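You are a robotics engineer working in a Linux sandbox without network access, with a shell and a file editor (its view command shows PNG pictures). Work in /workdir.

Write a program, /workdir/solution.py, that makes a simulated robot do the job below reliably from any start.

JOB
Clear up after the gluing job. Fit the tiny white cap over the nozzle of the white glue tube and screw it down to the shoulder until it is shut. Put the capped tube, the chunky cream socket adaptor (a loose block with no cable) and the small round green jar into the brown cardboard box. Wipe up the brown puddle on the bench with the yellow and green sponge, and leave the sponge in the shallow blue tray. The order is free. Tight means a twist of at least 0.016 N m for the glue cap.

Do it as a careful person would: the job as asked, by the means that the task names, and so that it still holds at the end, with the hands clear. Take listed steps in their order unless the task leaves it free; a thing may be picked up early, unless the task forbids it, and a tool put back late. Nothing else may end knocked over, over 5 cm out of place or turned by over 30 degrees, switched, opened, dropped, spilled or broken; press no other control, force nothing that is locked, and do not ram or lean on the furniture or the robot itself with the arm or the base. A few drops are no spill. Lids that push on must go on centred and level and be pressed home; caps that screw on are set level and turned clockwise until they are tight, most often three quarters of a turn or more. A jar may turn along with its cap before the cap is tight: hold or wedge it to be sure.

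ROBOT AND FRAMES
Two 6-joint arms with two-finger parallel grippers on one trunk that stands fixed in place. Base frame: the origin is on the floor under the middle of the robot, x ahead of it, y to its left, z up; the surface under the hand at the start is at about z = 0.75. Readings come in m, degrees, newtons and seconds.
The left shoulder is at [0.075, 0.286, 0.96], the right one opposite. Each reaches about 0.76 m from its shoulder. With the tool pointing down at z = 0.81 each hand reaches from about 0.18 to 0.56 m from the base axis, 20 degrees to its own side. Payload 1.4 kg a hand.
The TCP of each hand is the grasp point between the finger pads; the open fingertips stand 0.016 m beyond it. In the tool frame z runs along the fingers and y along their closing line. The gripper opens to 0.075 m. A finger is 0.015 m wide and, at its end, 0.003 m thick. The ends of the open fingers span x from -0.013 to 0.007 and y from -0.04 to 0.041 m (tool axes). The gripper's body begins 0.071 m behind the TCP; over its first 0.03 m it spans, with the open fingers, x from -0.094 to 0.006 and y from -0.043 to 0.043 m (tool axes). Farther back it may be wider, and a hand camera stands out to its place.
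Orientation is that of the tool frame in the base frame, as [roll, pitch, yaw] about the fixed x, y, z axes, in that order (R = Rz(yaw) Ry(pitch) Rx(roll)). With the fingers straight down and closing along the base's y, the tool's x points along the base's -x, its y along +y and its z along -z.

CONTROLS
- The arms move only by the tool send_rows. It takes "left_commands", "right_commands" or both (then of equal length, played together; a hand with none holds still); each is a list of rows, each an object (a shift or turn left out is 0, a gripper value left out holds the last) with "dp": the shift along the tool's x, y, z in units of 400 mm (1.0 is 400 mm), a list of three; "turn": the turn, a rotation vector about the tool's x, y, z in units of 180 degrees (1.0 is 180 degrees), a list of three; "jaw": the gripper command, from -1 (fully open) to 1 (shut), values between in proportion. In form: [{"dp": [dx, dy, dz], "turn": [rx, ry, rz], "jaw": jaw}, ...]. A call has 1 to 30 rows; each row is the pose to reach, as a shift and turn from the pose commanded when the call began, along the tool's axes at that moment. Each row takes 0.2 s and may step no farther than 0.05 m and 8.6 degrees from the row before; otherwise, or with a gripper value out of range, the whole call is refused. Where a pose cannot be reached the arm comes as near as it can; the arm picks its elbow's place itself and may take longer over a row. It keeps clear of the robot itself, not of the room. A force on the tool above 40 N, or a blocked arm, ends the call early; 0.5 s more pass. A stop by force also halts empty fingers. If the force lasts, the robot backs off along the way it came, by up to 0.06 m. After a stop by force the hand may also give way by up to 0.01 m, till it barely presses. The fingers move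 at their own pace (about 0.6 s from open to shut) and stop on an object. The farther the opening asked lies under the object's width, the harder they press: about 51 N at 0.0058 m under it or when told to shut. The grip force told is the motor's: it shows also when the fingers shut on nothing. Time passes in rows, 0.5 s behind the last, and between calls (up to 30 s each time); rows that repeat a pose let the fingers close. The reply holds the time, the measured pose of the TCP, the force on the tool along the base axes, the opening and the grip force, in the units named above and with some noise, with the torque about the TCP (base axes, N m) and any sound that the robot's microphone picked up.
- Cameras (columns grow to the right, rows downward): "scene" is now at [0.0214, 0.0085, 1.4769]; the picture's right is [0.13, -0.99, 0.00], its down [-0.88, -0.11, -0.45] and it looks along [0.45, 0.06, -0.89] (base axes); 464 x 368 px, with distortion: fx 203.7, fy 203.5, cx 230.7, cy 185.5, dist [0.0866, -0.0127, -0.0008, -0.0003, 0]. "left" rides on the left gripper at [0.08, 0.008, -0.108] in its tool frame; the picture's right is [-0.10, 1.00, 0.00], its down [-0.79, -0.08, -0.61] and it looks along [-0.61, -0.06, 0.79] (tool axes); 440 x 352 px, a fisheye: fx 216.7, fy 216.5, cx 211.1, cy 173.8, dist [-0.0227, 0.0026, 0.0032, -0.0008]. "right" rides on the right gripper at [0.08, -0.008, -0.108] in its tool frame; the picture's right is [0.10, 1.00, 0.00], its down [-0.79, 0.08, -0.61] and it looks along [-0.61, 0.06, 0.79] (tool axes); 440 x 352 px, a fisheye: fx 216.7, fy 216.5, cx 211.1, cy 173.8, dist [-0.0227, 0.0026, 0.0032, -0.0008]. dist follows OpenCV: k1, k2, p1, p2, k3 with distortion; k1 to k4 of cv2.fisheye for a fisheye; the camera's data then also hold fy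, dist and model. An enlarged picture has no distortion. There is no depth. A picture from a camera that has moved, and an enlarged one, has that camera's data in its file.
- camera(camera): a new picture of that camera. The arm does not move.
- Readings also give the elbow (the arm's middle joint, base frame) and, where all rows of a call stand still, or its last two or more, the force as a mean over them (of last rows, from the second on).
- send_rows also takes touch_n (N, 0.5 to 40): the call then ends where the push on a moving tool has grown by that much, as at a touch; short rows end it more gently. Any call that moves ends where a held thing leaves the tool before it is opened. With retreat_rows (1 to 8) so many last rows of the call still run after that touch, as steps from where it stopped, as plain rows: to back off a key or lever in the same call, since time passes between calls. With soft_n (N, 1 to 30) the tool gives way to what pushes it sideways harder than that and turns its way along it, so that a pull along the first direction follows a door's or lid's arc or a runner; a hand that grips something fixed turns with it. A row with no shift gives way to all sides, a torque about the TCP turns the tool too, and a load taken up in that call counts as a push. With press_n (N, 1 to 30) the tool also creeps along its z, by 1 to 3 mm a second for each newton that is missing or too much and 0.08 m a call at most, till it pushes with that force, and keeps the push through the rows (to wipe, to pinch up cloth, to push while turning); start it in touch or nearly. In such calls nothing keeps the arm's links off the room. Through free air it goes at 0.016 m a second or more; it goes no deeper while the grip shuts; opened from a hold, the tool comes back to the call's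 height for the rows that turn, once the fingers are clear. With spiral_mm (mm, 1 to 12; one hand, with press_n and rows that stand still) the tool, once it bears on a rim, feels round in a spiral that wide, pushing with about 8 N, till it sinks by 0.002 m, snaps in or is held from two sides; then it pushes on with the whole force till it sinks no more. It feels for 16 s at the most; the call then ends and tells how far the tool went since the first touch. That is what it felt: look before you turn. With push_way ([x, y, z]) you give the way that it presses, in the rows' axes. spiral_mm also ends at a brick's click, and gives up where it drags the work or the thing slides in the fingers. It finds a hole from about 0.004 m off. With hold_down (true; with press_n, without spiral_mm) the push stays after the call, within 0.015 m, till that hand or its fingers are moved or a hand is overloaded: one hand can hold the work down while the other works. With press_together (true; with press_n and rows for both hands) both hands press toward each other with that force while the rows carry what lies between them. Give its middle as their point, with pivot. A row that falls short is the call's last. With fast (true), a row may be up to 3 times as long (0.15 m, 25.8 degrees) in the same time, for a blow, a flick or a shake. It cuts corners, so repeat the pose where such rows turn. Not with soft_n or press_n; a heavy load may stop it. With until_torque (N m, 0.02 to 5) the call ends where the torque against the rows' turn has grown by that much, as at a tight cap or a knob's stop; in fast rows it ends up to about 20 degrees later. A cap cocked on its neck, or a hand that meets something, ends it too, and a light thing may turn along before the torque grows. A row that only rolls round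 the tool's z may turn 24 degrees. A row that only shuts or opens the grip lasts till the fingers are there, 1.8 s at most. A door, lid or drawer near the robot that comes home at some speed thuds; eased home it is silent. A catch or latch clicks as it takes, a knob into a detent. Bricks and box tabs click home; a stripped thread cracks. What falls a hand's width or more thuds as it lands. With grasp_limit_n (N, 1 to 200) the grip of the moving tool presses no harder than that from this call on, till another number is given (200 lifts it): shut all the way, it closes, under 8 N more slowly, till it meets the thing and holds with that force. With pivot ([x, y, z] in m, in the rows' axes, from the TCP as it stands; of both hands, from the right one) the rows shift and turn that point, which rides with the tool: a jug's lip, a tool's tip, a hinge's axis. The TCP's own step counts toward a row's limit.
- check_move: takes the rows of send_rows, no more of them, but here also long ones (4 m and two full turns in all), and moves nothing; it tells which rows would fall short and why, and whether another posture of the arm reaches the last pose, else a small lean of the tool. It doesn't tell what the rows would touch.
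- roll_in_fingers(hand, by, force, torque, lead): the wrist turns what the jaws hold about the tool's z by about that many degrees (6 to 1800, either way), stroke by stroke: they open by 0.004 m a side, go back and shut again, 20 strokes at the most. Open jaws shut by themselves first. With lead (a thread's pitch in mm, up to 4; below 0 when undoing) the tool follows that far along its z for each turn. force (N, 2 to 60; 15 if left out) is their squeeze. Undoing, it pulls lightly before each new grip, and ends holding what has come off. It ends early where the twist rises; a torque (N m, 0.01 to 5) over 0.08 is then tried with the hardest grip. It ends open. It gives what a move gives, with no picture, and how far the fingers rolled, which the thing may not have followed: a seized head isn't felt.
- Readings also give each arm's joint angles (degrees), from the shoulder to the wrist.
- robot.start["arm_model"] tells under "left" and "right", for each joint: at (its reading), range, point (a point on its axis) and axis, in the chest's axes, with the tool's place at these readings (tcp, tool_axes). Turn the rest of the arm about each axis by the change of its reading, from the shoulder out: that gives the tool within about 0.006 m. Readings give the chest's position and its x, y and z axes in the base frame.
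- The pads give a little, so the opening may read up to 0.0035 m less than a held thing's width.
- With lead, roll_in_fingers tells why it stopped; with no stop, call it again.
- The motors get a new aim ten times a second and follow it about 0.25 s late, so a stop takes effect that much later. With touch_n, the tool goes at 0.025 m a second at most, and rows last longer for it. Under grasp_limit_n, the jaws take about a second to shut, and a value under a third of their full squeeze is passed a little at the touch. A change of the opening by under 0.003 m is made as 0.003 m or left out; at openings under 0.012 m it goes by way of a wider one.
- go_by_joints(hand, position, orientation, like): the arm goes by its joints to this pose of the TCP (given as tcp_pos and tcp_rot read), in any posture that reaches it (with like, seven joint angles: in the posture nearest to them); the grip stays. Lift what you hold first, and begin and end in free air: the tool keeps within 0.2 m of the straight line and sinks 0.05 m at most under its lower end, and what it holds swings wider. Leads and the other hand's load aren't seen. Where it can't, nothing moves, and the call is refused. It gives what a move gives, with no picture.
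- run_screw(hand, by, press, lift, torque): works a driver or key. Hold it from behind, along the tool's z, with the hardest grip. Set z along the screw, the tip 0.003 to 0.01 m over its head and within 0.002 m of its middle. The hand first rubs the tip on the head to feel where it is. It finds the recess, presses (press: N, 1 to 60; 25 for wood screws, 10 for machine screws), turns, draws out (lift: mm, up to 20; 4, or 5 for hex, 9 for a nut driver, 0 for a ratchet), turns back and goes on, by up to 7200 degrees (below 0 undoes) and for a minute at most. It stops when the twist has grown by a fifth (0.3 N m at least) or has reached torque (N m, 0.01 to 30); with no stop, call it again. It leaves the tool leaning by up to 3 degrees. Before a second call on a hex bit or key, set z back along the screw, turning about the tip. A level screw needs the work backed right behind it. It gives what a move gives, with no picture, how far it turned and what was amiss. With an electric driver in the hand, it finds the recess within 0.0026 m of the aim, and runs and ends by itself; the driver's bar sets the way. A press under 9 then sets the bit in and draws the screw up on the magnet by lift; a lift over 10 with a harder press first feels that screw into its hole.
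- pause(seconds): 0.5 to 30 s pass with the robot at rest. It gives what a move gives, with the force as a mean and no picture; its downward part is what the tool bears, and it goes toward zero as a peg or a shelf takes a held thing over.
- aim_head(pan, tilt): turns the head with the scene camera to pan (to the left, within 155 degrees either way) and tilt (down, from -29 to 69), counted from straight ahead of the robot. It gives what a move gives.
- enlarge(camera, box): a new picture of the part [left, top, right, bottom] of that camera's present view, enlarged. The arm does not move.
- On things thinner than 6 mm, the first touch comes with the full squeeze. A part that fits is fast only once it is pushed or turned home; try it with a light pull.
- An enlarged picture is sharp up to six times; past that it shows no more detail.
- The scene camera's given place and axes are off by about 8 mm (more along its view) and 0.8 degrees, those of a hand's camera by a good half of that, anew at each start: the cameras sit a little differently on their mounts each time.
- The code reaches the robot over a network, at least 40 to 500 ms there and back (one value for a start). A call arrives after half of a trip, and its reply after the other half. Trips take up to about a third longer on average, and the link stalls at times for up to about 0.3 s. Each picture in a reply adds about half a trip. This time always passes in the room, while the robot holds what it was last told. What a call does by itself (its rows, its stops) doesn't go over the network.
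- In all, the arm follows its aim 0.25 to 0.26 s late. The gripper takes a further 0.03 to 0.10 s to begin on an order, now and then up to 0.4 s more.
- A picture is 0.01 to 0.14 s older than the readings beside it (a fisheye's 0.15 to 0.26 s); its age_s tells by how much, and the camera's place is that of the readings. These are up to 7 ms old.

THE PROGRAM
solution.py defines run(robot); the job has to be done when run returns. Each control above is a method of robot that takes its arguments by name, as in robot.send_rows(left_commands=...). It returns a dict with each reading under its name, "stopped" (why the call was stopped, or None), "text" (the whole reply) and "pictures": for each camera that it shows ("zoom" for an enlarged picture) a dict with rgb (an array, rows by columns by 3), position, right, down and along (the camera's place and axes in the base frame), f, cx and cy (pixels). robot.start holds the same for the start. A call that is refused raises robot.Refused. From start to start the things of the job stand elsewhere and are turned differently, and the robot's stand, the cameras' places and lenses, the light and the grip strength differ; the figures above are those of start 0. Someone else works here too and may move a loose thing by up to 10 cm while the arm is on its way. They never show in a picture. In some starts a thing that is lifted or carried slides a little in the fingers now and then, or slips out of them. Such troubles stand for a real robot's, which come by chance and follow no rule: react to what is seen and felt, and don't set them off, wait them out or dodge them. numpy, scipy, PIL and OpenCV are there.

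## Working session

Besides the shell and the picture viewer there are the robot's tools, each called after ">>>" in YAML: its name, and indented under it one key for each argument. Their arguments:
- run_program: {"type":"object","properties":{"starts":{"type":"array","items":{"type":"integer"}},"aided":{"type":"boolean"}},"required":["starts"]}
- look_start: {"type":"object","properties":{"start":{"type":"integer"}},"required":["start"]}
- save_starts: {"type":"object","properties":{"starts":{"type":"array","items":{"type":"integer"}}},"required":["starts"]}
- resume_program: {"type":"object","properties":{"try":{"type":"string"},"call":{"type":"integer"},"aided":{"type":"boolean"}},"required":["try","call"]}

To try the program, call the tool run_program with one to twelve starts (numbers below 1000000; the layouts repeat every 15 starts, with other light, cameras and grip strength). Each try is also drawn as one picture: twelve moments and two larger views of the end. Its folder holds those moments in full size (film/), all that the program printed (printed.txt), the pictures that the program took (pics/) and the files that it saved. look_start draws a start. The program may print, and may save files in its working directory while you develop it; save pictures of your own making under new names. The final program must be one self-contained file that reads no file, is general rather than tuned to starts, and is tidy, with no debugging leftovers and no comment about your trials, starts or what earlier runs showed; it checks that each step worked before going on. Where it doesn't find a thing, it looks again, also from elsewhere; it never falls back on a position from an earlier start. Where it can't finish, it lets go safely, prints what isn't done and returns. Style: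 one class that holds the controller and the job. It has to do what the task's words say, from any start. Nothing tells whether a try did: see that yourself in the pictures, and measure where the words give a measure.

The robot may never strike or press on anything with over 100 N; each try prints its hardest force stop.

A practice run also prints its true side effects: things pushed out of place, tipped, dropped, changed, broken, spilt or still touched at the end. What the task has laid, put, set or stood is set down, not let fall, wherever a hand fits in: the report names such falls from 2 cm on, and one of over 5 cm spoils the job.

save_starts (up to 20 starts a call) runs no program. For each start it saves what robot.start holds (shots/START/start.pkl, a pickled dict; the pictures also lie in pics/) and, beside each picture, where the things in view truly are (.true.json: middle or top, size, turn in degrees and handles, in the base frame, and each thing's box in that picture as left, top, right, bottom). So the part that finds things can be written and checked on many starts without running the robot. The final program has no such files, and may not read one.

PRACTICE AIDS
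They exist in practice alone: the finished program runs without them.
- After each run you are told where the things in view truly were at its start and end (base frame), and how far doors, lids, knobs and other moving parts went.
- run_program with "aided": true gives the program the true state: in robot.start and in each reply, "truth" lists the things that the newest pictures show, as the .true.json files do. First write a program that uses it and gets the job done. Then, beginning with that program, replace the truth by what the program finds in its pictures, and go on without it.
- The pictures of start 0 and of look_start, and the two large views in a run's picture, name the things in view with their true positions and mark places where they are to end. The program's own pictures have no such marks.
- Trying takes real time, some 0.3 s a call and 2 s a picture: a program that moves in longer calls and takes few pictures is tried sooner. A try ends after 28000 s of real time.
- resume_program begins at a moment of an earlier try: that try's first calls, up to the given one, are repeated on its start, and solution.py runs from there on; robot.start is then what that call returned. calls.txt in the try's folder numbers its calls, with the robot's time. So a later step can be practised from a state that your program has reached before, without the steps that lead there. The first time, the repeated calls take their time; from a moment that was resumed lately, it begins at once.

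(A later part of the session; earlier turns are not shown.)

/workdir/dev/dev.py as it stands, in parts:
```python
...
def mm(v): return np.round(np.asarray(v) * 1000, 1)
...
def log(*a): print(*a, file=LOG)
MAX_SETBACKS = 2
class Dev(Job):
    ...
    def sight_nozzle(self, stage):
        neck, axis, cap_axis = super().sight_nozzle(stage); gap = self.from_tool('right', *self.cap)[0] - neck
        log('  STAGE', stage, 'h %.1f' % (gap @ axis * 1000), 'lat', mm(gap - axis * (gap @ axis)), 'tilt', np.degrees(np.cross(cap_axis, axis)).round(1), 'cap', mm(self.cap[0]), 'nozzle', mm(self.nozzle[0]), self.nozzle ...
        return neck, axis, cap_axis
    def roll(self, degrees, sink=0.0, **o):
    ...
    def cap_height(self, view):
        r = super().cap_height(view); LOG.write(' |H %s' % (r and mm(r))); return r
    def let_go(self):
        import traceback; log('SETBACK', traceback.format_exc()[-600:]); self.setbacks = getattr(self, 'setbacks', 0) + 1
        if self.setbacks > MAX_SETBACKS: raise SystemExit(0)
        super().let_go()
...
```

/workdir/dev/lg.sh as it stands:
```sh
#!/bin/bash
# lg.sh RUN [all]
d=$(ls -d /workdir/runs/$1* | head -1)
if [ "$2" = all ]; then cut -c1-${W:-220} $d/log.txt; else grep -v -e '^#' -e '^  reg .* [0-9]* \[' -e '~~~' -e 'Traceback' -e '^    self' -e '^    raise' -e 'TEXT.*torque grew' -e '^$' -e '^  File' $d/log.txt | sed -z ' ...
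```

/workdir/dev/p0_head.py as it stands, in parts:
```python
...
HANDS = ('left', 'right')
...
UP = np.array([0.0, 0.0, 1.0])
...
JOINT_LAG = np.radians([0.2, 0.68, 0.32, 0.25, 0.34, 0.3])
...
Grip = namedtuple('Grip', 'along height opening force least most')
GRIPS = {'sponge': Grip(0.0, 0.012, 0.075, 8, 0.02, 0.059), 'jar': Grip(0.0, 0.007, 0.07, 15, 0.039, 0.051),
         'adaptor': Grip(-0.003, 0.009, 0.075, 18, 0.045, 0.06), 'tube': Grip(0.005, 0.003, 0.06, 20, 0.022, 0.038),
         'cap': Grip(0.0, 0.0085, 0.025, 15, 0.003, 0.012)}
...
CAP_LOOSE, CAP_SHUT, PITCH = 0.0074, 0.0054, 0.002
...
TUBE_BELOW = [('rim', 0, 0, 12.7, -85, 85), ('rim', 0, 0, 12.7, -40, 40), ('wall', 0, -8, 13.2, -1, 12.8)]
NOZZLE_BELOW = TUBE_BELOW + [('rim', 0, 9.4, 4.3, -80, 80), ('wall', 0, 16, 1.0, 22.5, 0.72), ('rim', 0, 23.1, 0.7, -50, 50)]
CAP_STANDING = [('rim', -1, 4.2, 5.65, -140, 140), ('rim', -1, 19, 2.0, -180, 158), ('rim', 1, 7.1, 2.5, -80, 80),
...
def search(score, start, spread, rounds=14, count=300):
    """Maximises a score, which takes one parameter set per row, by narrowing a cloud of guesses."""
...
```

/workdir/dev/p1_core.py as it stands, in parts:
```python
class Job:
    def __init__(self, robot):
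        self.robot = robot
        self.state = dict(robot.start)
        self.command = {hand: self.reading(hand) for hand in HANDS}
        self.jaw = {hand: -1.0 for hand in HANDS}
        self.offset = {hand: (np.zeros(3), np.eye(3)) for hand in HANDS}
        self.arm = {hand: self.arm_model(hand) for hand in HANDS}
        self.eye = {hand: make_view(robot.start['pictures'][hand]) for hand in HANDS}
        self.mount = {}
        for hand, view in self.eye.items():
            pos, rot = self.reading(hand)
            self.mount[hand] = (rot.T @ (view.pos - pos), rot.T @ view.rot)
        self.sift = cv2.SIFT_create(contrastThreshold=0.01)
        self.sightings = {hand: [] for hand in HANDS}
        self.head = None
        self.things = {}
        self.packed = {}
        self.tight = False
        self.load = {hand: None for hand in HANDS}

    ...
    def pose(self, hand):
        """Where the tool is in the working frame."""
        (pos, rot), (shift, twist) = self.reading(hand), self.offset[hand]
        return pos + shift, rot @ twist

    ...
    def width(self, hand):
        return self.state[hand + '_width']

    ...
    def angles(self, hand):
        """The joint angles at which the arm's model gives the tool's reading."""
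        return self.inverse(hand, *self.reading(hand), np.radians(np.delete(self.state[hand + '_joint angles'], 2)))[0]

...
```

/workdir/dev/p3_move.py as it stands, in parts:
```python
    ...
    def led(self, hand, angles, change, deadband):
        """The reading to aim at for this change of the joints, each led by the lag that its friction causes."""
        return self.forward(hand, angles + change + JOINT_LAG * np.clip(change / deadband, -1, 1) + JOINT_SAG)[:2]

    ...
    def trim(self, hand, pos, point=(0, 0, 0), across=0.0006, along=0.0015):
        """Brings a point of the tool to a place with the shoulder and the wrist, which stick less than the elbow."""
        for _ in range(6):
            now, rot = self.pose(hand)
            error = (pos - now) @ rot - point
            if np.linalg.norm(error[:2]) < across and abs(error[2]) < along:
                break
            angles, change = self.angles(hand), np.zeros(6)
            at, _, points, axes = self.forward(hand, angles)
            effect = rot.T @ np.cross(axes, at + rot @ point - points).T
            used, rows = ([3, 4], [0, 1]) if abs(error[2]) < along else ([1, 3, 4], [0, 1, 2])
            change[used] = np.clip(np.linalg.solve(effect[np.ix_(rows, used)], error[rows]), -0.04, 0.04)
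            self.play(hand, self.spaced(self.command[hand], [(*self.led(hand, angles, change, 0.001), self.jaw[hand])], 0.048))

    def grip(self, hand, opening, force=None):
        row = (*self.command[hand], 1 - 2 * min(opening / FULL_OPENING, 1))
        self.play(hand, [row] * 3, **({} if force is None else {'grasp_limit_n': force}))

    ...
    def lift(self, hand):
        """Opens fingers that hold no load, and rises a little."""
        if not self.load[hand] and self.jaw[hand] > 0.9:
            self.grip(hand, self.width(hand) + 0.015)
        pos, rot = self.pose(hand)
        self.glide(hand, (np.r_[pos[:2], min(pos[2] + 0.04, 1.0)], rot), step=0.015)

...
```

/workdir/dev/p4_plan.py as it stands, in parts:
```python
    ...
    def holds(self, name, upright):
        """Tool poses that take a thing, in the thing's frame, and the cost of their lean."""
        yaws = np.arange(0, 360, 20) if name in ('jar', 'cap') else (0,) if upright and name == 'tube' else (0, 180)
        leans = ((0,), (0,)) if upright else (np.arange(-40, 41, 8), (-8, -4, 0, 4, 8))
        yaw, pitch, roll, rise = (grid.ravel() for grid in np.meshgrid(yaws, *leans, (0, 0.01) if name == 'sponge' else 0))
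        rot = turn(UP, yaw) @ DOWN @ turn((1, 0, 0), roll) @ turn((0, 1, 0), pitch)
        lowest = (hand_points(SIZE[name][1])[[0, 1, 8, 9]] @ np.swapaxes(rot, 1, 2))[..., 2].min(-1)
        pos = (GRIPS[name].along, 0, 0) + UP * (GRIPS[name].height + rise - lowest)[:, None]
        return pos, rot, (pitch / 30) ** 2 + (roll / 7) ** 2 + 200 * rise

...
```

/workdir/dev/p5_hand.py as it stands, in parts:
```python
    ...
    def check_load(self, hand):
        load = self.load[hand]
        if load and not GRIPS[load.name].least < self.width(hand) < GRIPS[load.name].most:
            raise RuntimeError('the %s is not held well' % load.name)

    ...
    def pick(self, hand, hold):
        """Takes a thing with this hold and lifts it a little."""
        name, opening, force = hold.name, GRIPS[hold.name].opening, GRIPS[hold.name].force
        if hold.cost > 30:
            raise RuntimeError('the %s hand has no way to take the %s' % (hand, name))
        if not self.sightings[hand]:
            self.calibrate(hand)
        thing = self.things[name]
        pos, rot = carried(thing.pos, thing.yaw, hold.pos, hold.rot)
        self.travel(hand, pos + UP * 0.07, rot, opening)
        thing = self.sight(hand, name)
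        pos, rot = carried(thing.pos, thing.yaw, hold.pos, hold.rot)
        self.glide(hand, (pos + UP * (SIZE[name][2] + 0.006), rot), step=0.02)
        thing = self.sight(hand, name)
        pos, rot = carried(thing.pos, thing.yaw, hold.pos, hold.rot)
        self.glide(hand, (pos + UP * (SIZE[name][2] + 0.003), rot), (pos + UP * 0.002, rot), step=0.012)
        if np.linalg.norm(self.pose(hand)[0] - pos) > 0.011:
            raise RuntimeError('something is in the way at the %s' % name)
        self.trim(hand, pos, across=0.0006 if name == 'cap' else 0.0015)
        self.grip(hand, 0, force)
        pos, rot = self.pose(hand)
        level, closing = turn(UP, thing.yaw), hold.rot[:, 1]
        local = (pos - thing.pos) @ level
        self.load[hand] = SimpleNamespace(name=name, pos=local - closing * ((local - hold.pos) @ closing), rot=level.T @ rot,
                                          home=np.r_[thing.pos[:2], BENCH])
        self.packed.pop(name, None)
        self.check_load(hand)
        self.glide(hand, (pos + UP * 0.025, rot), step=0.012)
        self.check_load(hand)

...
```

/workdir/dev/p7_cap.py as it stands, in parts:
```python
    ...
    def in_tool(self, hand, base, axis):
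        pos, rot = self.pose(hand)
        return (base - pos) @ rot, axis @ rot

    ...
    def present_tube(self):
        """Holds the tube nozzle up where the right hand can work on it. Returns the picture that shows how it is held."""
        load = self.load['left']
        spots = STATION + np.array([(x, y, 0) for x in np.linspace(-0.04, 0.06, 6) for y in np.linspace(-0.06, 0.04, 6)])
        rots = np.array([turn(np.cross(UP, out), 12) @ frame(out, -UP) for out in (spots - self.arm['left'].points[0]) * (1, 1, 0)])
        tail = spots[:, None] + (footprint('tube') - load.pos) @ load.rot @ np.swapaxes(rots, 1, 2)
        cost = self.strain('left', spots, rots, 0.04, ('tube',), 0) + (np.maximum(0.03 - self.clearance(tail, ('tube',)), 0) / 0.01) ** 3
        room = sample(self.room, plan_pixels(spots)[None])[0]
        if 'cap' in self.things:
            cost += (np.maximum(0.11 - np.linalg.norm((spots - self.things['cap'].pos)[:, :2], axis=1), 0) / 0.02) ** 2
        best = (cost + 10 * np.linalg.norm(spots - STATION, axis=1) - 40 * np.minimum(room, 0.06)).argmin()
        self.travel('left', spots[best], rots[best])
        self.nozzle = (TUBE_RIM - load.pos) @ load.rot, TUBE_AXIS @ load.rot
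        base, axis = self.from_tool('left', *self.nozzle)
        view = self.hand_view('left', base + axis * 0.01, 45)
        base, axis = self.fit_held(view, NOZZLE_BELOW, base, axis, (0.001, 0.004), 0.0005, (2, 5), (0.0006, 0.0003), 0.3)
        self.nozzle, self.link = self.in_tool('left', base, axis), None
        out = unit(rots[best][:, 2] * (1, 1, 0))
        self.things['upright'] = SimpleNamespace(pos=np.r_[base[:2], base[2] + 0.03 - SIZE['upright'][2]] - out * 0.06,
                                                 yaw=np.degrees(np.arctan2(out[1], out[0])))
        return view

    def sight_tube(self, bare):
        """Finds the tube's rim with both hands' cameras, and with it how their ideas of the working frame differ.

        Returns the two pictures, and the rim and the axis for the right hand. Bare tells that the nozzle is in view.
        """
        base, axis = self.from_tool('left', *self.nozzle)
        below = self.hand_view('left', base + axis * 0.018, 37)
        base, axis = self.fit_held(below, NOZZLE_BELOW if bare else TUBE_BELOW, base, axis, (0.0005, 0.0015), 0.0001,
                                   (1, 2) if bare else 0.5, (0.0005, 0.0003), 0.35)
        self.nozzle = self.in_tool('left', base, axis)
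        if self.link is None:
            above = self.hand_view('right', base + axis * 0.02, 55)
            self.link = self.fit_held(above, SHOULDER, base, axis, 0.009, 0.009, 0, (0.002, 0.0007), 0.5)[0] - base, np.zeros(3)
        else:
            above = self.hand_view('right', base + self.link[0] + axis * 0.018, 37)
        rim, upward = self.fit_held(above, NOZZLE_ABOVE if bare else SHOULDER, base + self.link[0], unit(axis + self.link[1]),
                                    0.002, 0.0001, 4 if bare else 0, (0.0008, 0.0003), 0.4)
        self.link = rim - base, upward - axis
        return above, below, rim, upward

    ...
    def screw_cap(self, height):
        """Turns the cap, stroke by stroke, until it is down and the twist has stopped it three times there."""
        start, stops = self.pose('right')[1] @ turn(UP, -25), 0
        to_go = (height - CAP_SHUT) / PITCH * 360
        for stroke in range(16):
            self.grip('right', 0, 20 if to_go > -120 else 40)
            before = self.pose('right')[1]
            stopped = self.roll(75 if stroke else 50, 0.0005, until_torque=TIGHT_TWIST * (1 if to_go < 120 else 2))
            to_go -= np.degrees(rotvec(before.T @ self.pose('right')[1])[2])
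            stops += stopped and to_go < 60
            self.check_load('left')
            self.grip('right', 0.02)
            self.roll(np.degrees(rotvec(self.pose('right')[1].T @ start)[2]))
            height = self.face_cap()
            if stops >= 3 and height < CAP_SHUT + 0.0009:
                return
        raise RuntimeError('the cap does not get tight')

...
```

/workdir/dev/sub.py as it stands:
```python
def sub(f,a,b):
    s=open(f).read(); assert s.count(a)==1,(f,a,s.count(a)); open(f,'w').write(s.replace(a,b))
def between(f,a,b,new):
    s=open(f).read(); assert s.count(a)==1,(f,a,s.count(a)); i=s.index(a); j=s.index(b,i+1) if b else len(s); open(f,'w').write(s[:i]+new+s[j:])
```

View /tmp/a.png

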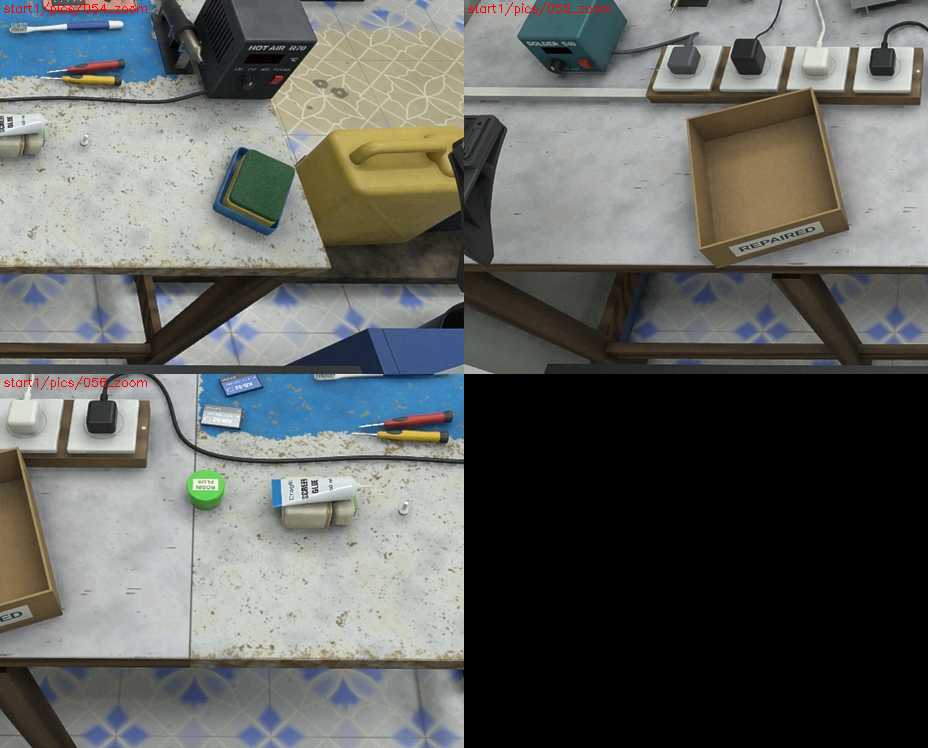

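```bash
cd /workdir/dev; python3 - <<'E'
from sub import *
sub('p0_head.py', "NOZZLE_BELOW = TUBE_BELOW + [('rim', 0, 9.4, 4.3, -80, 80), ('wall'", "NOZZLE_BELOW = TUBE_BELOW + [('wall'")
sub('p7_cap.py', "(0.001, 0.004), 0.0005, (2, 5), (0.0006, 0.0003), 0.3)", "(0.001, 0.004), 0.0005, (2, 0.5), (0.0006, 0.0003), 0.3)")
sub('p7_cap.py', "(1, 2) if bare else 0.5, (0.0005, 0.0003), 0.35)", "(1 if bare else 0.3, 0), (0.0005, 0.0003), 0.35)")
sub('p7_cap.py', """        self.link = rim - base, upward - axis
""", """        if np.linalg.norm(upward - axis) > 0.09:  # the tube has tipped in the fingers, which shows best from above
            self.nozzle, axis = self.in_tool('left', base, upward), upward
        self.link = rim - base, upward - axis
""")
sub('p7_cap.py', "            stops += stopped and to_go < 60\n", "            stops = stops + 1 if stopped and to_go < 60 else max(stops - 1, 0)\n")
sub('p7_cap.py', "height < CAP_SHUT + 0.0009", "height < CAP_SHUT + 0.0011")
between('p5_hand.py', "        self.trim(hand, pos, across=0.0006 if name", "        pos, rot = self.pose(hand)\n        level", '''        for rise in (0, 0.004):  # fingers that stay too wide have caught what lies under the thing
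            self.trim(hand, pos + UP * rise, across=0.0006 if name == 'cap' else 0.0015)
            self.grip(hand, 0, force)
            if self.width(hand) < GRIPS[name].most:
                break
            self.grip(hand, opening)
        if not GRIPS[name].least < self.width(hand) < GRIPS[name].most:
            raise RuntimeError('the fingers have missed the %s' % name)
''')
sub('p5_hand.py', """        self.packed.pop(name, None)
        self.check_load(hand)
""", """        self.packed.pop(name, None)
""")
sub('p4_plan.py', """        pos = (GRIPS[name].along, 0, 0) + UP * (GRIPS[name].height + rise - lowest)[:, None]
""", """        pos = (GRIPS[name].along, 0, 0) + UP * (GRIPS[name].height + rise - lowest)[:, None]
""")
sub('p0_head.py', "'tube': Grip(0.005, 0.003,", "'tube': Grip(0.005, 0.004,")
sub('p3_move.py', "change + JOINT_LAG * np.clip", "change + self.lag[hand] * np.clip")
sub('p3_move.py', """self.jaw[hand])], 0.048))

    def grip""", """self.jaw[hand])], 0.048))
            short = (angles + change - self.angles(hand)) * np.sign(change) * (np.abs(change) > 0.001)
            self.lag[hand] = np.clip(self.lag[hand] + 0.4 * short, 0, 1.6 * JOINT_LAG)

    def grip""")
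sub('p1_core.py', "        self.arm = {hand", "        self.lag = {hand: JOINT_LAG for hand in HANDS}\n        self.arm = {hand")
sub('dev.py', "LOG.write(' |H %s' % (r and mm(r))); return r", "log(' |H %s' % (r and mm(r))); return r")
sub('dev.py', "log('SETBACK', traceback.format_exc()[-600:]);", "log('SETBACK #%d' % self.count, [l.split()[-1] for l in traceback.format_exc().split('\\n') if l.startswith('  File')][1:], traceback.format_exc().strip().split('\\n')[-1][14:90]);")
sub('dev.py', "MAX_SETBACKS = 2", "MAX_SETBACKS = 4")
sub('dev.py', "'link', mm(self.link[0]), self.short('cap', 'tube'))\n        return neck", "'link', mm(self.link[0]), self.short('cap', 'tube'), 'lag', np.degrees(self.lag['right']).round(2))\n        return neck")
E
cat > sm.py <<'E'
import sys, glob, re
for pat in sys.argv[1:]:
  for d in sorted(glob.glob('/workdir/runs/%s*' % pat), key=lambda f: (f.split('_start')[0], int(f.split('start')[1]))):
    try: L = open(d + '/log.txt').read()
    except FileNotFoundError: continue
    out = []
    for line in L.split('\n'):
        if line.startswith('PICK'): w = line.split(); out.append('%s:%s%s' % (w[1][0].upper(), w[2][:3], '(%s)' % w[4] if float(w[4]) > 2 else ''))
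        elif line.startswith('SEEK'): out.append(line[:40])
        elif line.startswith('SETBACK'): out.append('\n    !!' + re.sub(r"[',]", '', line[8:200]) + '\n   ')
        elif line.startswith('  sight') and float(line.split('q')[-1]) < 0.4: out.append('q' + line.split('q')[-1])
        elif line.startswith('  sight') and max(abs(float(v)) for v in re.search(r'\[(.*)\]', line).group(1).split()) > 20: out.append('moved' + re.sub(' +', ' ', re.search(r'\[.*\]', line).group(0)))
        elif line.startswith('  STAGE') and line.split()[1] in '2345':
            lat = [float(v) for v in re.search(r'lat \[(.*?)\]', line).group(1).split()]; out.append('s%.1f' % sum(v * v for v in lat) ** .5)
        elif line.startswith('  STROKE'): w = line.split(); out.append('%s%s' % (w[2], '*' if w[1] == 'True' else ''))
        elif line.startswith(' |H ') and out and 'None' not in line:
            out[-1] = out[-1].split('/')[0] + '/' + line.split()[1]
        elif 'stopped in row' in line and 'TEXT' in line and 'torque grew' not in line and 'left the tool' not in line: out.append(line[:150])
    q = {}
    for tag, v in re.findall(r'\|(\w+) q(-?[\d.]+)', L): q[tag] = min(q.get(tag, 9), float(v))
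    last = [l for l in L.split('\n') if l.startswith('SURVEY')]
    calls = re.findall(r'^#(\d+) (\d+)s', L, re.M)
    print(d.split('/')[-1], calls[-1] if calls else '', ' '.join(out), '| low', {k: v for k, v in q.items() if v < 0.56}, '|', re.sub(r"[',]", '', last[-1][last[-1].index('wet'):]) if last else '')
E
python3 sm.py 032_start0; ./mk.sh e13.py
```

```text
032_start0 ('324', '503') R:spo R:tub q0.39 q0.25 L:tub s1.8 s1.1 s1.1 s0.1 50/7.3#141 75/7.2#156 75/7.0#165 75/6.1#178 75/5.6#187 28*/5.6#196 4*/5.7#212 33*/6.2#232 L:ada q0.35 
    !!and *[(way[0] rots[0])] * 2 *zip(way rots) step=0.04)
    L:ada q0.37 L:jar | low {} | wet 0 packed [tube adaptor jar]
```

>>> run_program:
  starts: [2,3,4,5,6,7]
  aided: true

```text
start 2: the program ran to its end; ended at 615 s after 425 calls; force stops 0; side effects: none; picture: runs/033_start2/film.png
truly, at the start (base frame, m): screen glue tube middle [0.5, -0.058, 0.796], turned 89.0 degrees; box for repaired phones middle [0.44, 0.312, 0.78], turned 7.0 degrees; cream socket adaptor middle [0.5, -0.064, 0.769], turned 90.0 degrees; flux jar middle [0.52, 0.07, 0.762], turned 90.0 degrees; sponge middle [0.408, -0.319, 0.766]; parts tray top [0.52, -0.29, 0.751], turned 88.0 degrees; green flux lid middle [0.52, 0.07, 0.771], turned 90.0 degrees; parts tray middle [0.52, -0.29, 0.759], turned 90.0 degrees; yellow screwdriver middle [0.613, -0.178, 0.756], turned 87.0 degrees; hot air heat knob middle [0.569, -0.402, 0.808], turned to -0.0 degrees (shut -120.0, open 120.0); hot air station flex middle [0.613, -0.032, 0.757]; red screwdriver middle [0.636, -0.188, 0.756], turned 98.0 degrees; hot air station plug middle [0.61, 0.2, 0.783], turned 90.0 degrees; grey phone battery middle [0.645, 0.05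, 0.753], turned 172.0 degrees
truly, at the end (base frame, m): screen glue tube middle [0.386, 0.321, 0.761], turned 97.0 degrees; box for repaired phones middle [0.44, 0.312, 0.78], turned 7.0 degrees; cream socket adaptor middle [0.45, 0.33, 0.772], turned -175.0 degrees; flux jar middle [0.485, 0.273, 0.765], turned -92.0 degrees; sponge middle [0.519, -0.289, 0.768]; parts tray top [0.521, -0.29, 0.751], turned 88.0 degrees; glue cap middle [0.395, 0.26, 0.769], turned 22.0 degrees; green flux lid middle [0.485, 0.273, 0.774], turned -92.0 degrees; hot air heat knob middle [0.569, -0.402, 0.808], turned to -0.0 degrees (shut -120.0, open 120.0); soldering station plug middle [0.61, 0.491, 0.783], turned 90.0 degrees; black phone charger middle [0.61, 0.394, 0.792], turned 90.0 degrees; parts tray middle [0.521, -0.29, 0.759], turned 90.0 degrees
truly, parts that move: hot air heat knob turns from -120 (shut) to 120 (open) degrees: -0 at the start, -0 to -0 on the way, -0 at the end; hot air switch turns from 12 (shut) to -12 (open) degrees: 12 at the start, 12 to 12 on the way, 12 at the end; soldering station switch turns from 12 (shut) to -12 (open) degrees: 12 at the start, 12 to 12 on the way, 12 at the end; iron heat knob turns from -120 (shut) to 120 (open) degrees: 0 at the start, 0 to 0 on the way, 0 at the end
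Setback: the cap is not on the nozzle
Setback: the cap is not on the nozzle

start 3: the program ran to its end; ended at 554 s after 479 calls; force stops 0; side effects: none; picture: runs/033_start3/film.png
truly, at the start (base frame, m): screen glue tube middle [0.5, -0.058, 0.796], turned 89.0 degrees; box for repaired phones middle [0.432, 0.347, 0.78], turned -62.0 degrees; cream socket adaptor middle [0.5, -0.064, 0.769], turned 90.0 degrees; flux jar middle [0.52, 0.07, 0.762], turned 90.0 degrees; sponge middle [0.405, -0.278, 0.766]; parts tray top [0.52, -0.29, 0.751], turned 88.0 degrees; green flux lid middle [0.52, 0.07, 0.771], turned 90.0 degrees; parts tray middle [0.52, -0.29, 0.759], turned 90.0 degrees; yellow screwdriver middle [0.613, -0.178, 0.756], turned 87.0 degrees; hot air heat knob middle [0.569, -0.402, 0.808], turned to -0.0 degrees (shut -120.0, open 120.0); hot air station flex middle [0.613, -0.032, 0.757]; red screwdriver middle [0.636, -0.188, 0.756], turned 98.0 degrees; hot air station plug middle [0.61, 0.2, 0.783], turned 90.0 degrees
truly, at the end (base frame, m): screen glue tube middle [0.442, 0.302, 0.761], turned -153.0 degrees; box for repaired phones middle [0.432, 0.347, 0.78], turned -62.0 degrees; cream socket adaptor middle [0.443, 0.37, 0.772], turned 116.0 degrees; flux jar middle [0.377, 0.36, 0.765], turned 124.0 degrees; sponge middle [0.52, -0.289, 0.768]; parts tray top [0.52, -0.29, 0.751], turned 88.0 degrees; green flux lid middle [0.377, 0.36, 0.774], turned 124.0 degrees; glue cap middle [0.496, 0.331, 0.769], turned 133.0 degrees; hot air heat knob middle [0.569, -0.402, 0.808], turned to -0.0 degrees (shut -120.0, open 120.0); black phone charger middle [0.61, 0.394, 0.792], turned 90.0 degrees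; soldering station plug middle [0.61, 0.491, 0.783], turned 90.0 degrees; parts tray middle [0.52, -0.29, 0.759], turned 90.0 degrees
truly, parts that move: hot air heat knob turns from -120 (shut) to 120 (open) degrees: -0 at the start, -0 to -0 on the way, -0 at the end; hot air switch turns from 12 (shut) to -12 (open) degrees: 12 at the start, 12 to 12 on the way, 12 at the end; iron heat knob turns from -120 (shut) to 120 (open) degrees: 0 at the start, 0 to 0 on the way, 0 at the end; soldering station switch turns from 12 (shut) to -12 (open) degrees: 12 at the start, 12 to 12 on the way, 12 at the end
Setback: the adaptor is not where it was

start 4: the program ran to its end; ended at 553 s after 395 calls; force stops 0; side effects: none; picture: runs/033_start4/film.png
truly, at the start (base frame, m): screen glue tube middle [0.5, -0.108, 0.796], turned 89.0 degrees; box for repaired phones middle [0.427, 0.25, 0.78], turned -78.0 degrees; cream socket adaptor middle [0.5, -0.114, 0.769], turned 90.0 degrees; flux jar middle [0.52, 0.02, 0.762], turned 90.0 degrees; sponge middle [0.41, -0.3, 0.766]; parts tray top [0.409, -0.42, 0.751], turned 15.0 degrees; parts tray middle [0.409, -0.42, 0.759], turned 17.0 degrees; green flux lid middle [0.52, 0.02, 0.771], turned 90.0 degrees; hot air heat knob middle [0.569, -0.452, 0.808], turned to -0.0 degrees (shut -120.0, open 120.0); yellow screwdriver middle [0.613, -0.228, 0.756], turned 87.0 degrees; hot air station plug middle [0.61, 0.15, 0.783], turned 90.0 degrees; red screwdriver middle [0.636, -0.238, 0.756], turned 98.0 degrees; hot air station flex middle [0.613, -0.082, 0.757]; hot air station middle [0.645, -0.466, 0.817], turned -90.0 degrees; grey phone battery middle [0.645, 0.0, 0.753],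 turned 172.0 degrees
truly, at the end (base frame, m): screen glue tube middle [0.427, 0.202, 0.761], turned -168.0 degrees; box for repaired phones middle [0.427, 0.25, 0.78], turned -78.0 degrees; cream socket adaptor middle [0.397, 0.28, 0.772], turned 12.0 degrees; flux jar middle [0.464, 0.301, 0.765], turned 117.0 degrees; sponge middle [0.41, -0.418, 0.768]; parts tray top [0.409, -0.42, 0.751], turned 15.0 degrees; parts tray middle [0.409, -0.42, 0.759], turned 17.0 degrees; green flux lid middle [0.464, 0.301, 0.774], turned 117.0 degrees; hot air heat knob middle [0.569, -0.452, 0.808], turned to -0.0 degrees (shut -120.0, open 120.0); glue cap middle [0.487, 0.216, 0.769], turned -117.0 degrees; soldering station plug middle [0.61, 0.441, 0.783], turned 90.0 degrees
truly, parts that move: hot air heat knob turns from -120 (shut) to 120 (open) degrees: -0 at the start, -0 to -0 on the way, -0 at the end; hot air switch turns from 12 (shut) to -12 (open) degrees: 12 at the start, 12 to 12 on the way, 12 at the end; soldering station switch turns from 12 (shut) to -12 (open) degrees: 12 at the start, 12 to 12 on the way, 12 at the end

start 5: the program ran to its end; ended at 348 s after 177 calls; force stops 0; side effects: glue is still touched; picture: runs/033_start5/film.png
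truly, at the start (base frame, m): screen glue tube middle [0.5, -0.058, 0.796], turned 89.0 degrees; box for repaired phones middle [0.391, 0.372, 0.78], turned 174.0 degrees; cream socket adaptor middle [0.5, -0.064, 0.769], turned 90.0 degrees; flux jar middle [0.52, 0.07, 0.762], turned 90.0 degrees; sponge middle [0.353, -0.268, 0.766]; parts tray top [0.476, -0.4, 0.751], turned -28.0 degrees; green flux lid middle [0.52, 0.07, 0.771], turned 90.0 degrees; parts tray middle [0.476, -0.4, 0.759], turned -26.0 degrees; yellow screwdriver middle [0.613, -0.178, 0.756], turned 87.0 degrees; hot air heat knob middle [0.569, -0.402, 0.808], turned to -0.0 degrees (shut -120.0, open 120.0); hot air station plug middle [0.61, 0.2, 0.783], turned 90.0 degrees; red screwdriver middle [0.636, -0.188, 0.756], turned 98.0 degrees; hot air station flex middle [0.613, -0.032, 0.757]
truly, at the end (base frame, m): screen glue tube middle [0.389, -0.118, 0.843], turned 126.0 degrees; box for repaired phones middle [0.391, 0.372, 0.78], turned 174.0 degrees; cream socket adaptor middle [0.5, -0.064, 0.769], turned 90.0 degrees; flux jar middle [0.52, 0.07, 0.762], turned 90.0 degrees; sponge middle [0.475, -0.401, 0.768]; parts tray top [0.476, -0.4, 0.751], turned -28.0 degrees; glue cap middle [0.5, -0.17, 0.76], turned 90.0 degrees; yellow screwdriver middle [0.613, -0.178, 0.756], turned 87.0 degrees; red screwdriver middle [0.636, -0.188, 0.756], turned 98.0 degrees; hot air station flex middle [0.613, -0.032, 0.757]; board brush middle [0.725, -0.17, 0.758], turned 94.0 degrees; parts tray middle [0.476, -0.4, 0.759], turned -26.0 degrees; hot air heat knob middle [0.569, -0.402, 0.808], turned to -0.0 degrees (shut -120.0, open 120.0); green flux lid middle [0.52, 0.07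, 0.771], turned 90.0 degrees; hot air cradle middle [0.693, -0.338, 0.78], turned 90.0 degrees; hot air handpiece middle [0.684, -0.338, 0.795], turned -180.0 degrees
truly, parts that move: hot air heat knob turns from -120 (shut) to 120 (open) degrees: -0 at the start, -0 to -0 on the way, -0 at the end; hot air switch turns from 12 (shut) to -12 (open) degrees: 12 at the start, 12 to 12 on the way, 12 at the end
Setback: the tray is not found
Setback: the tray is not found
Setback: the cap is not where it was
Setback: the cap is not where it was
Setback: the cap is not where it was

start 6: the program ran to its end; ended at 143 s after 76 calls; force stops 0; side effects: sponge tipped; tray was pushed out of place; glue is still touched; tray is still touched; sponge was dropped, not set down; picture: runs/033_start6/film.png
truly, at the start (base frame, m): screen glue tube middle [0.5, -0.059, 0.796], turned 89.0 degrees; box for repaired phones middle [0.424, 0.316, 0.78], turned -52.0 degrees; cream socket adaptor middle [0.5, -0.064, 0.769], turned 90.0 degrees; flux jar middle [0.52, 0.07, 0.762], turned 90.0 degrees; sponge middle [0.408, -0.378, 0.766]; parts tray top [0.506, -0.236, 0.751], turned -173.0 degrees; green flux lid middle [0.52, 0.07, 0.771], turned 90.0 degrees; parts tray middle [0.506, -0.236, 0.759], turned -171.0 degrees; hot air heat knob middle [0.569, -0.402, 0.808], turned to -0.0 degrees (shut -120.0, open 120.0); yellow screwdriver middle [0.613, -0.178, 0.756], turned 87.0 degrees; hot air station plug middle [0.61, 0.2, 0.783], turned 90.0 degrees; hot air station flex middle [0.613, -0.032, 0.757]; red screwdriver middle [0.636, -0.188, 0.756], turned 98.0 degrees; grey phone battery middle [0.645, 0.05, 0.753], turned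 172.0 degrees
truly, at the end (base frame, m): screen glue tube middle [0.414, -0.005, 0.784], turned -25.0 degrees; box for repaired phones middle [0.424, 0.316, 0.78], turned -52.0 degrees; cream socket adaptor middle [0.51, -0.06, 0.769], turned 95.0 degrees; flux jar middle [0.52, 0.07, 0.762], turned 90.0 degrees; sponge middle [0.378, -0.11, 0.766]; parts tray top [0.37, 0.013, 0.766], turned -124.0 degrees; parts tray middle [0.369, 0.013, 0.773], turned -122.0 degrees; green flux lid middle [0.52, 0.07, 0.771], turned 90.0 degrees; glue cap middle [0.5, -0.17, 0.76], turned 90.0 degrees; hot air station flex middle [0.613, -0.032, 0.757]; grey phone battery middle [0.645, 0.05, 0.753], turned 172.0 degrees; yellow screwdriver middle [0.613, -0.178, 0.756], turned 87.0 degrees; hot air station plug middle [0.61, 0.2, 0.783], turned 90.0 degrees; blue phone battery middle [0.705, 0.025, 0.753], turned -160.0 degrees; red screwdriver middle [0.636, -0.188, 0.756], turned 98.0 degrees; board brush middle [0.725, -0.17, 0.758], turned 94.0 degrees
truly, parts that move: hot air heat knob turns from -120 (shut) to 120 (open) degrees: -0 at the start, -0 to -0 on the way, -0 at the end; hot air switch turns from 12 (shut) to -12 (open) degrees: 12 at the start, 12 to 12 on the way, 12 at the end
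Setback: the sponge is not found
Setback: the sponge is not found
Setback: the sponge is not found
Setback: the sponge is not found
Setback: the tube is not held well

start 7: the program ran to its end; ended at 534 s after 351 calls; force stops 0; side effects: none; picture: runs/033_start7/film.png
truly, at the start (base frame, m): screen glue tube middle [0.5, -0.058, 0.796], turned 89.0 degrees; box for repaired phones middle [0.402, 0.26, 0.78], turned 54.0 degrees; cream socket adaptor middle [0.5, -0.064, 0.769], turned 90.0 degrees; flux jar middle [0.52, 0.07, 0.762], turned 90.0 degrees; sponge middle [0.381, -0.374, 0.766]; parts tray top [0.512, -0.261, 0.751], turned 88.0 degrees; green flux lid middle [0.52, 0.07, 0.771], turned 90.0 degrees; parts tray middle [0.512, -0.261, 0.759], turned 90.0 degrees; yellow screwdriver middle [0.613, -0.178, 0.756], turned 87.0 degrees; hot air heat knob middle [0.569, -0.402, 0.808], turned to -0.0 degrees (shut -120.0, open 120.0); hot air station plug middle [0.61, 0.2, 0.783], turned 90.0 degrees; hot air station flex middle [0.613, -0.032, 0.757]; red screwdriver middle [0.636, -0.188, 0.756], turned 98.0 degrees
truly, at the end (base frame, m): screen glue tube middle [0.417, 0.303, 0.761], turned 144.0 degrees; box for repaired phones middle [0.402, 0.26, 0.78], turned 54.0 degrees; cream socket adaptor middle [0.363, 0.247, 0.772], turned -35.0 degrees; flux jar middle [0.414, 0.197, 0.765], turned 75.0 degrees; sponge middle [0.508, -0.263, 0.768]; parts tray top [0.511, -0.261, 0.751], turned 87.0 degrees; glue cap middle [0.467, 0.268, 0.769], turned 71.0 degrees; green flux lid middle [0.414, 0.197, 0.774], turned 75.0 degrees; hot air heat knob middle [0.569, -0.402, 0.808], turned to -0.0 degrees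 (shut -120.0, open 120.0); soldering station plug middle [0.61, 0.491, 0.783], turned 90.0 degrees; black phone charger middle [0.61, 0.394, 0.792], turned 90.0 degrees; parts tray middle [0.511, -0.261, 0.759], turned 89.0 degrees
truly, parts that move: hot air heat knob turns from -120 (shut) to 120 (open) degrees: -0 at the start, -0 to -0 on the way, -0 at the end; hot air switch turns from 12 (shut) to -12 (open) degrees: 12 at the start, 12 to 12 on the way, 12 at the end
Setback: the left hand stopped: stopped in row 5 (left hand): the held thing left the tool; the commanded pose is now the measured one
Setback: the adaptor cannot be set into the box
```

```bash
cd /workdir/dev; python3 sm.py 033; W=250 ./lg.sh 033_start6 | head -12
```

```text
033_start2 ('422', '614') R:spo R:tub q0.37 q0.22 L:tub R:cap s0.8 s0.5 s0.1 s0.5 50/7.3 75/6.6 75/5.7 75 
    !!#192 [close_tube screw_cap screw_cap face_cap] the cap is not on the nozzle
    L:tub/5.7 50/5.5 69*/4.7 75 
    !!#268 [close_tube screw_cap screw_cap face_cap] the cap is not on the nozzle
    L:tub/5.4 8*/5.3 7*/5.6 32*/5.6 L:ada q0.37 L:jar | low {} | wet 0 packed [tube adaptor jar]
033_start3 ('476', '554') R:spo R:tub q0.20 L:tub R:cap s3.0 s1.6 s0.2 s0.0 50/7.6 75/6.8 75/6.5 75/6.3 75/5.7 28*/5.8 4*/6.3 75/5.9 5*/6.0 8*/6.0 L:ada(2.3) 
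    !!#419 [<lambda> pack pick pick sight sight] the adaptor is not where it was
    L:ada(2.4) q0.37 L:jar | low {} | wet 0 packed [tube adaptor jar]
033_start4 ('392', '552') R:spo R:tub L:tub R:cap s0.8 s0.9 s0.4 s0.9 50/7.5 75/7.0 75/7.2 75/6.7 75/5.7 75/5.9 75/5.9 6*/5.8 8*/6.2 74/5.7 4*/6.0 4*/6.3 R:ada L:ada L:jar | low {} | wet 0 packed [tube adaptor jar]
033_start5 ('175', '346') R:spo R:tub 
    !!#66 [need] the tray is not found
    
    !!#71 [need] the tray is not found
    L:tub R:cap 
    !!#101 [close_tube pick pick sight sight] the cap is not where it was
    L:tub R:cap 
    !!#139 [close_tube pick pick sight sight] the cap is not where it was
    L:tub R:cap 
    !!#177 [close_tube pick pick sight sight] the cap is not where it was
    | low {} | wet 0 packed []
033_start6 ('76', '143') R:spo 
    !!#45 [need] the sponge is not found
    
    !!#50 [need] the sponge is not found
    
    !!#55 [need] the sponge is not found
    
    !!#60 [need] the sponge is not found
    R:tub q0.34 
    !!#76 [close_tube holds_for put_on_bench travel check_load] the tube is not held well
    | low {} | wet 0 packed []
033_start7 ('348', '533') R:spo R:tub q0.39 q0.27 L:tub R:cap s0.6 s1.0 s0.2 s0.2 50/7.5 75/7.0 75/6.2 75/6.0 75/5.1 28*/5.3 5*/5.8 6*/5.7 L:ada q0.34 
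    !!#251 [<lambda> pack put_into travel glide play] the left hand stopped: stopped in row 5 (left hand): the held thing left the
    L:ada(2.1) q0.35 moved[17.4 20.4 0. ] moved[-19.6 -25.8 0. ] moved[19.3 24.9 0. ] moved[-19.1 -25.9 0. ] 
    !!#287 [<lambda> pack put_into] the adaptor cannot be set into the box
    L:ada L:jar | low {} | wet 0 packed [tube adaptor jar]
SURVEY #9 15s jar 527,76 26 q0.88 spo 412,-366 103 q0.93 tra 512,-227 8 q0.77 box 432,321 129 q0.77 tub 504,-57^ 270 q0.86 ada 504,-57 270 q0.00 cap 505,-161 0 q0.84 wet 5070 packed []
PICK right sponge cost 0.2 z [-0.14 0. -0.99] x [ 0.99 -0. -0.14]
 fingers right [ 4.1 -2.8 -2.4] 0.88 ;sight sponge [0.3 0.1 0. ] 0.1 q0.92 ;sight sponge [0. 0.2 0. ] 0.0 q0.89
 truth sponge [0.409, -0.378, 0.789] yaw None tilt None None ;sight tray [0. 0.8 0. ] 0.5 q0.76
PUT right sponge [ 512.6 -226.8 752. ] 189 cost 0.0
checkpoint 39 SURVEY #45 16s jar 527,76 27 q0.87 box 432,321 129 q0.77 tub 504,-57^ 270 q0.86 ada 504,-57 270 q0.00 cap 505,-161 0 q0.85 wet 0 packed []
SETBACK #45 ['need'] the sponge is not found
checkpoint 47 SURVEY #50 12s jar 527,76 6 q0.88 box 432,321 129 q0.77 tub 504,-57^ 270 q0.86 ada 504,-57 270 q0.00 cap 505,-161 0 q0.84 wet 0 packed []
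SETBACK #50 ['need'] the sponge is not found
checkpoint 52 SURVEY #55 9s jar 527,76 23 q0.88 box 432,321 129 q0.78 tub 504,-57^ 270 q0.86 ada 504,-57 270 q0.00 cap 505,-161 0 q0.84 wet 0 packed []
SETBACK #55 ['need'] the sponge is not found
checkpoint 57 SURVEY #60 8s jar 527,76 -14 q0.87 box 432,321 129 q0.78 tub 504,-57^ 270 q0.86 ada 504,-57 270 q0.00 cap 505,-161 0 q0.84 wet 0 packed []
```

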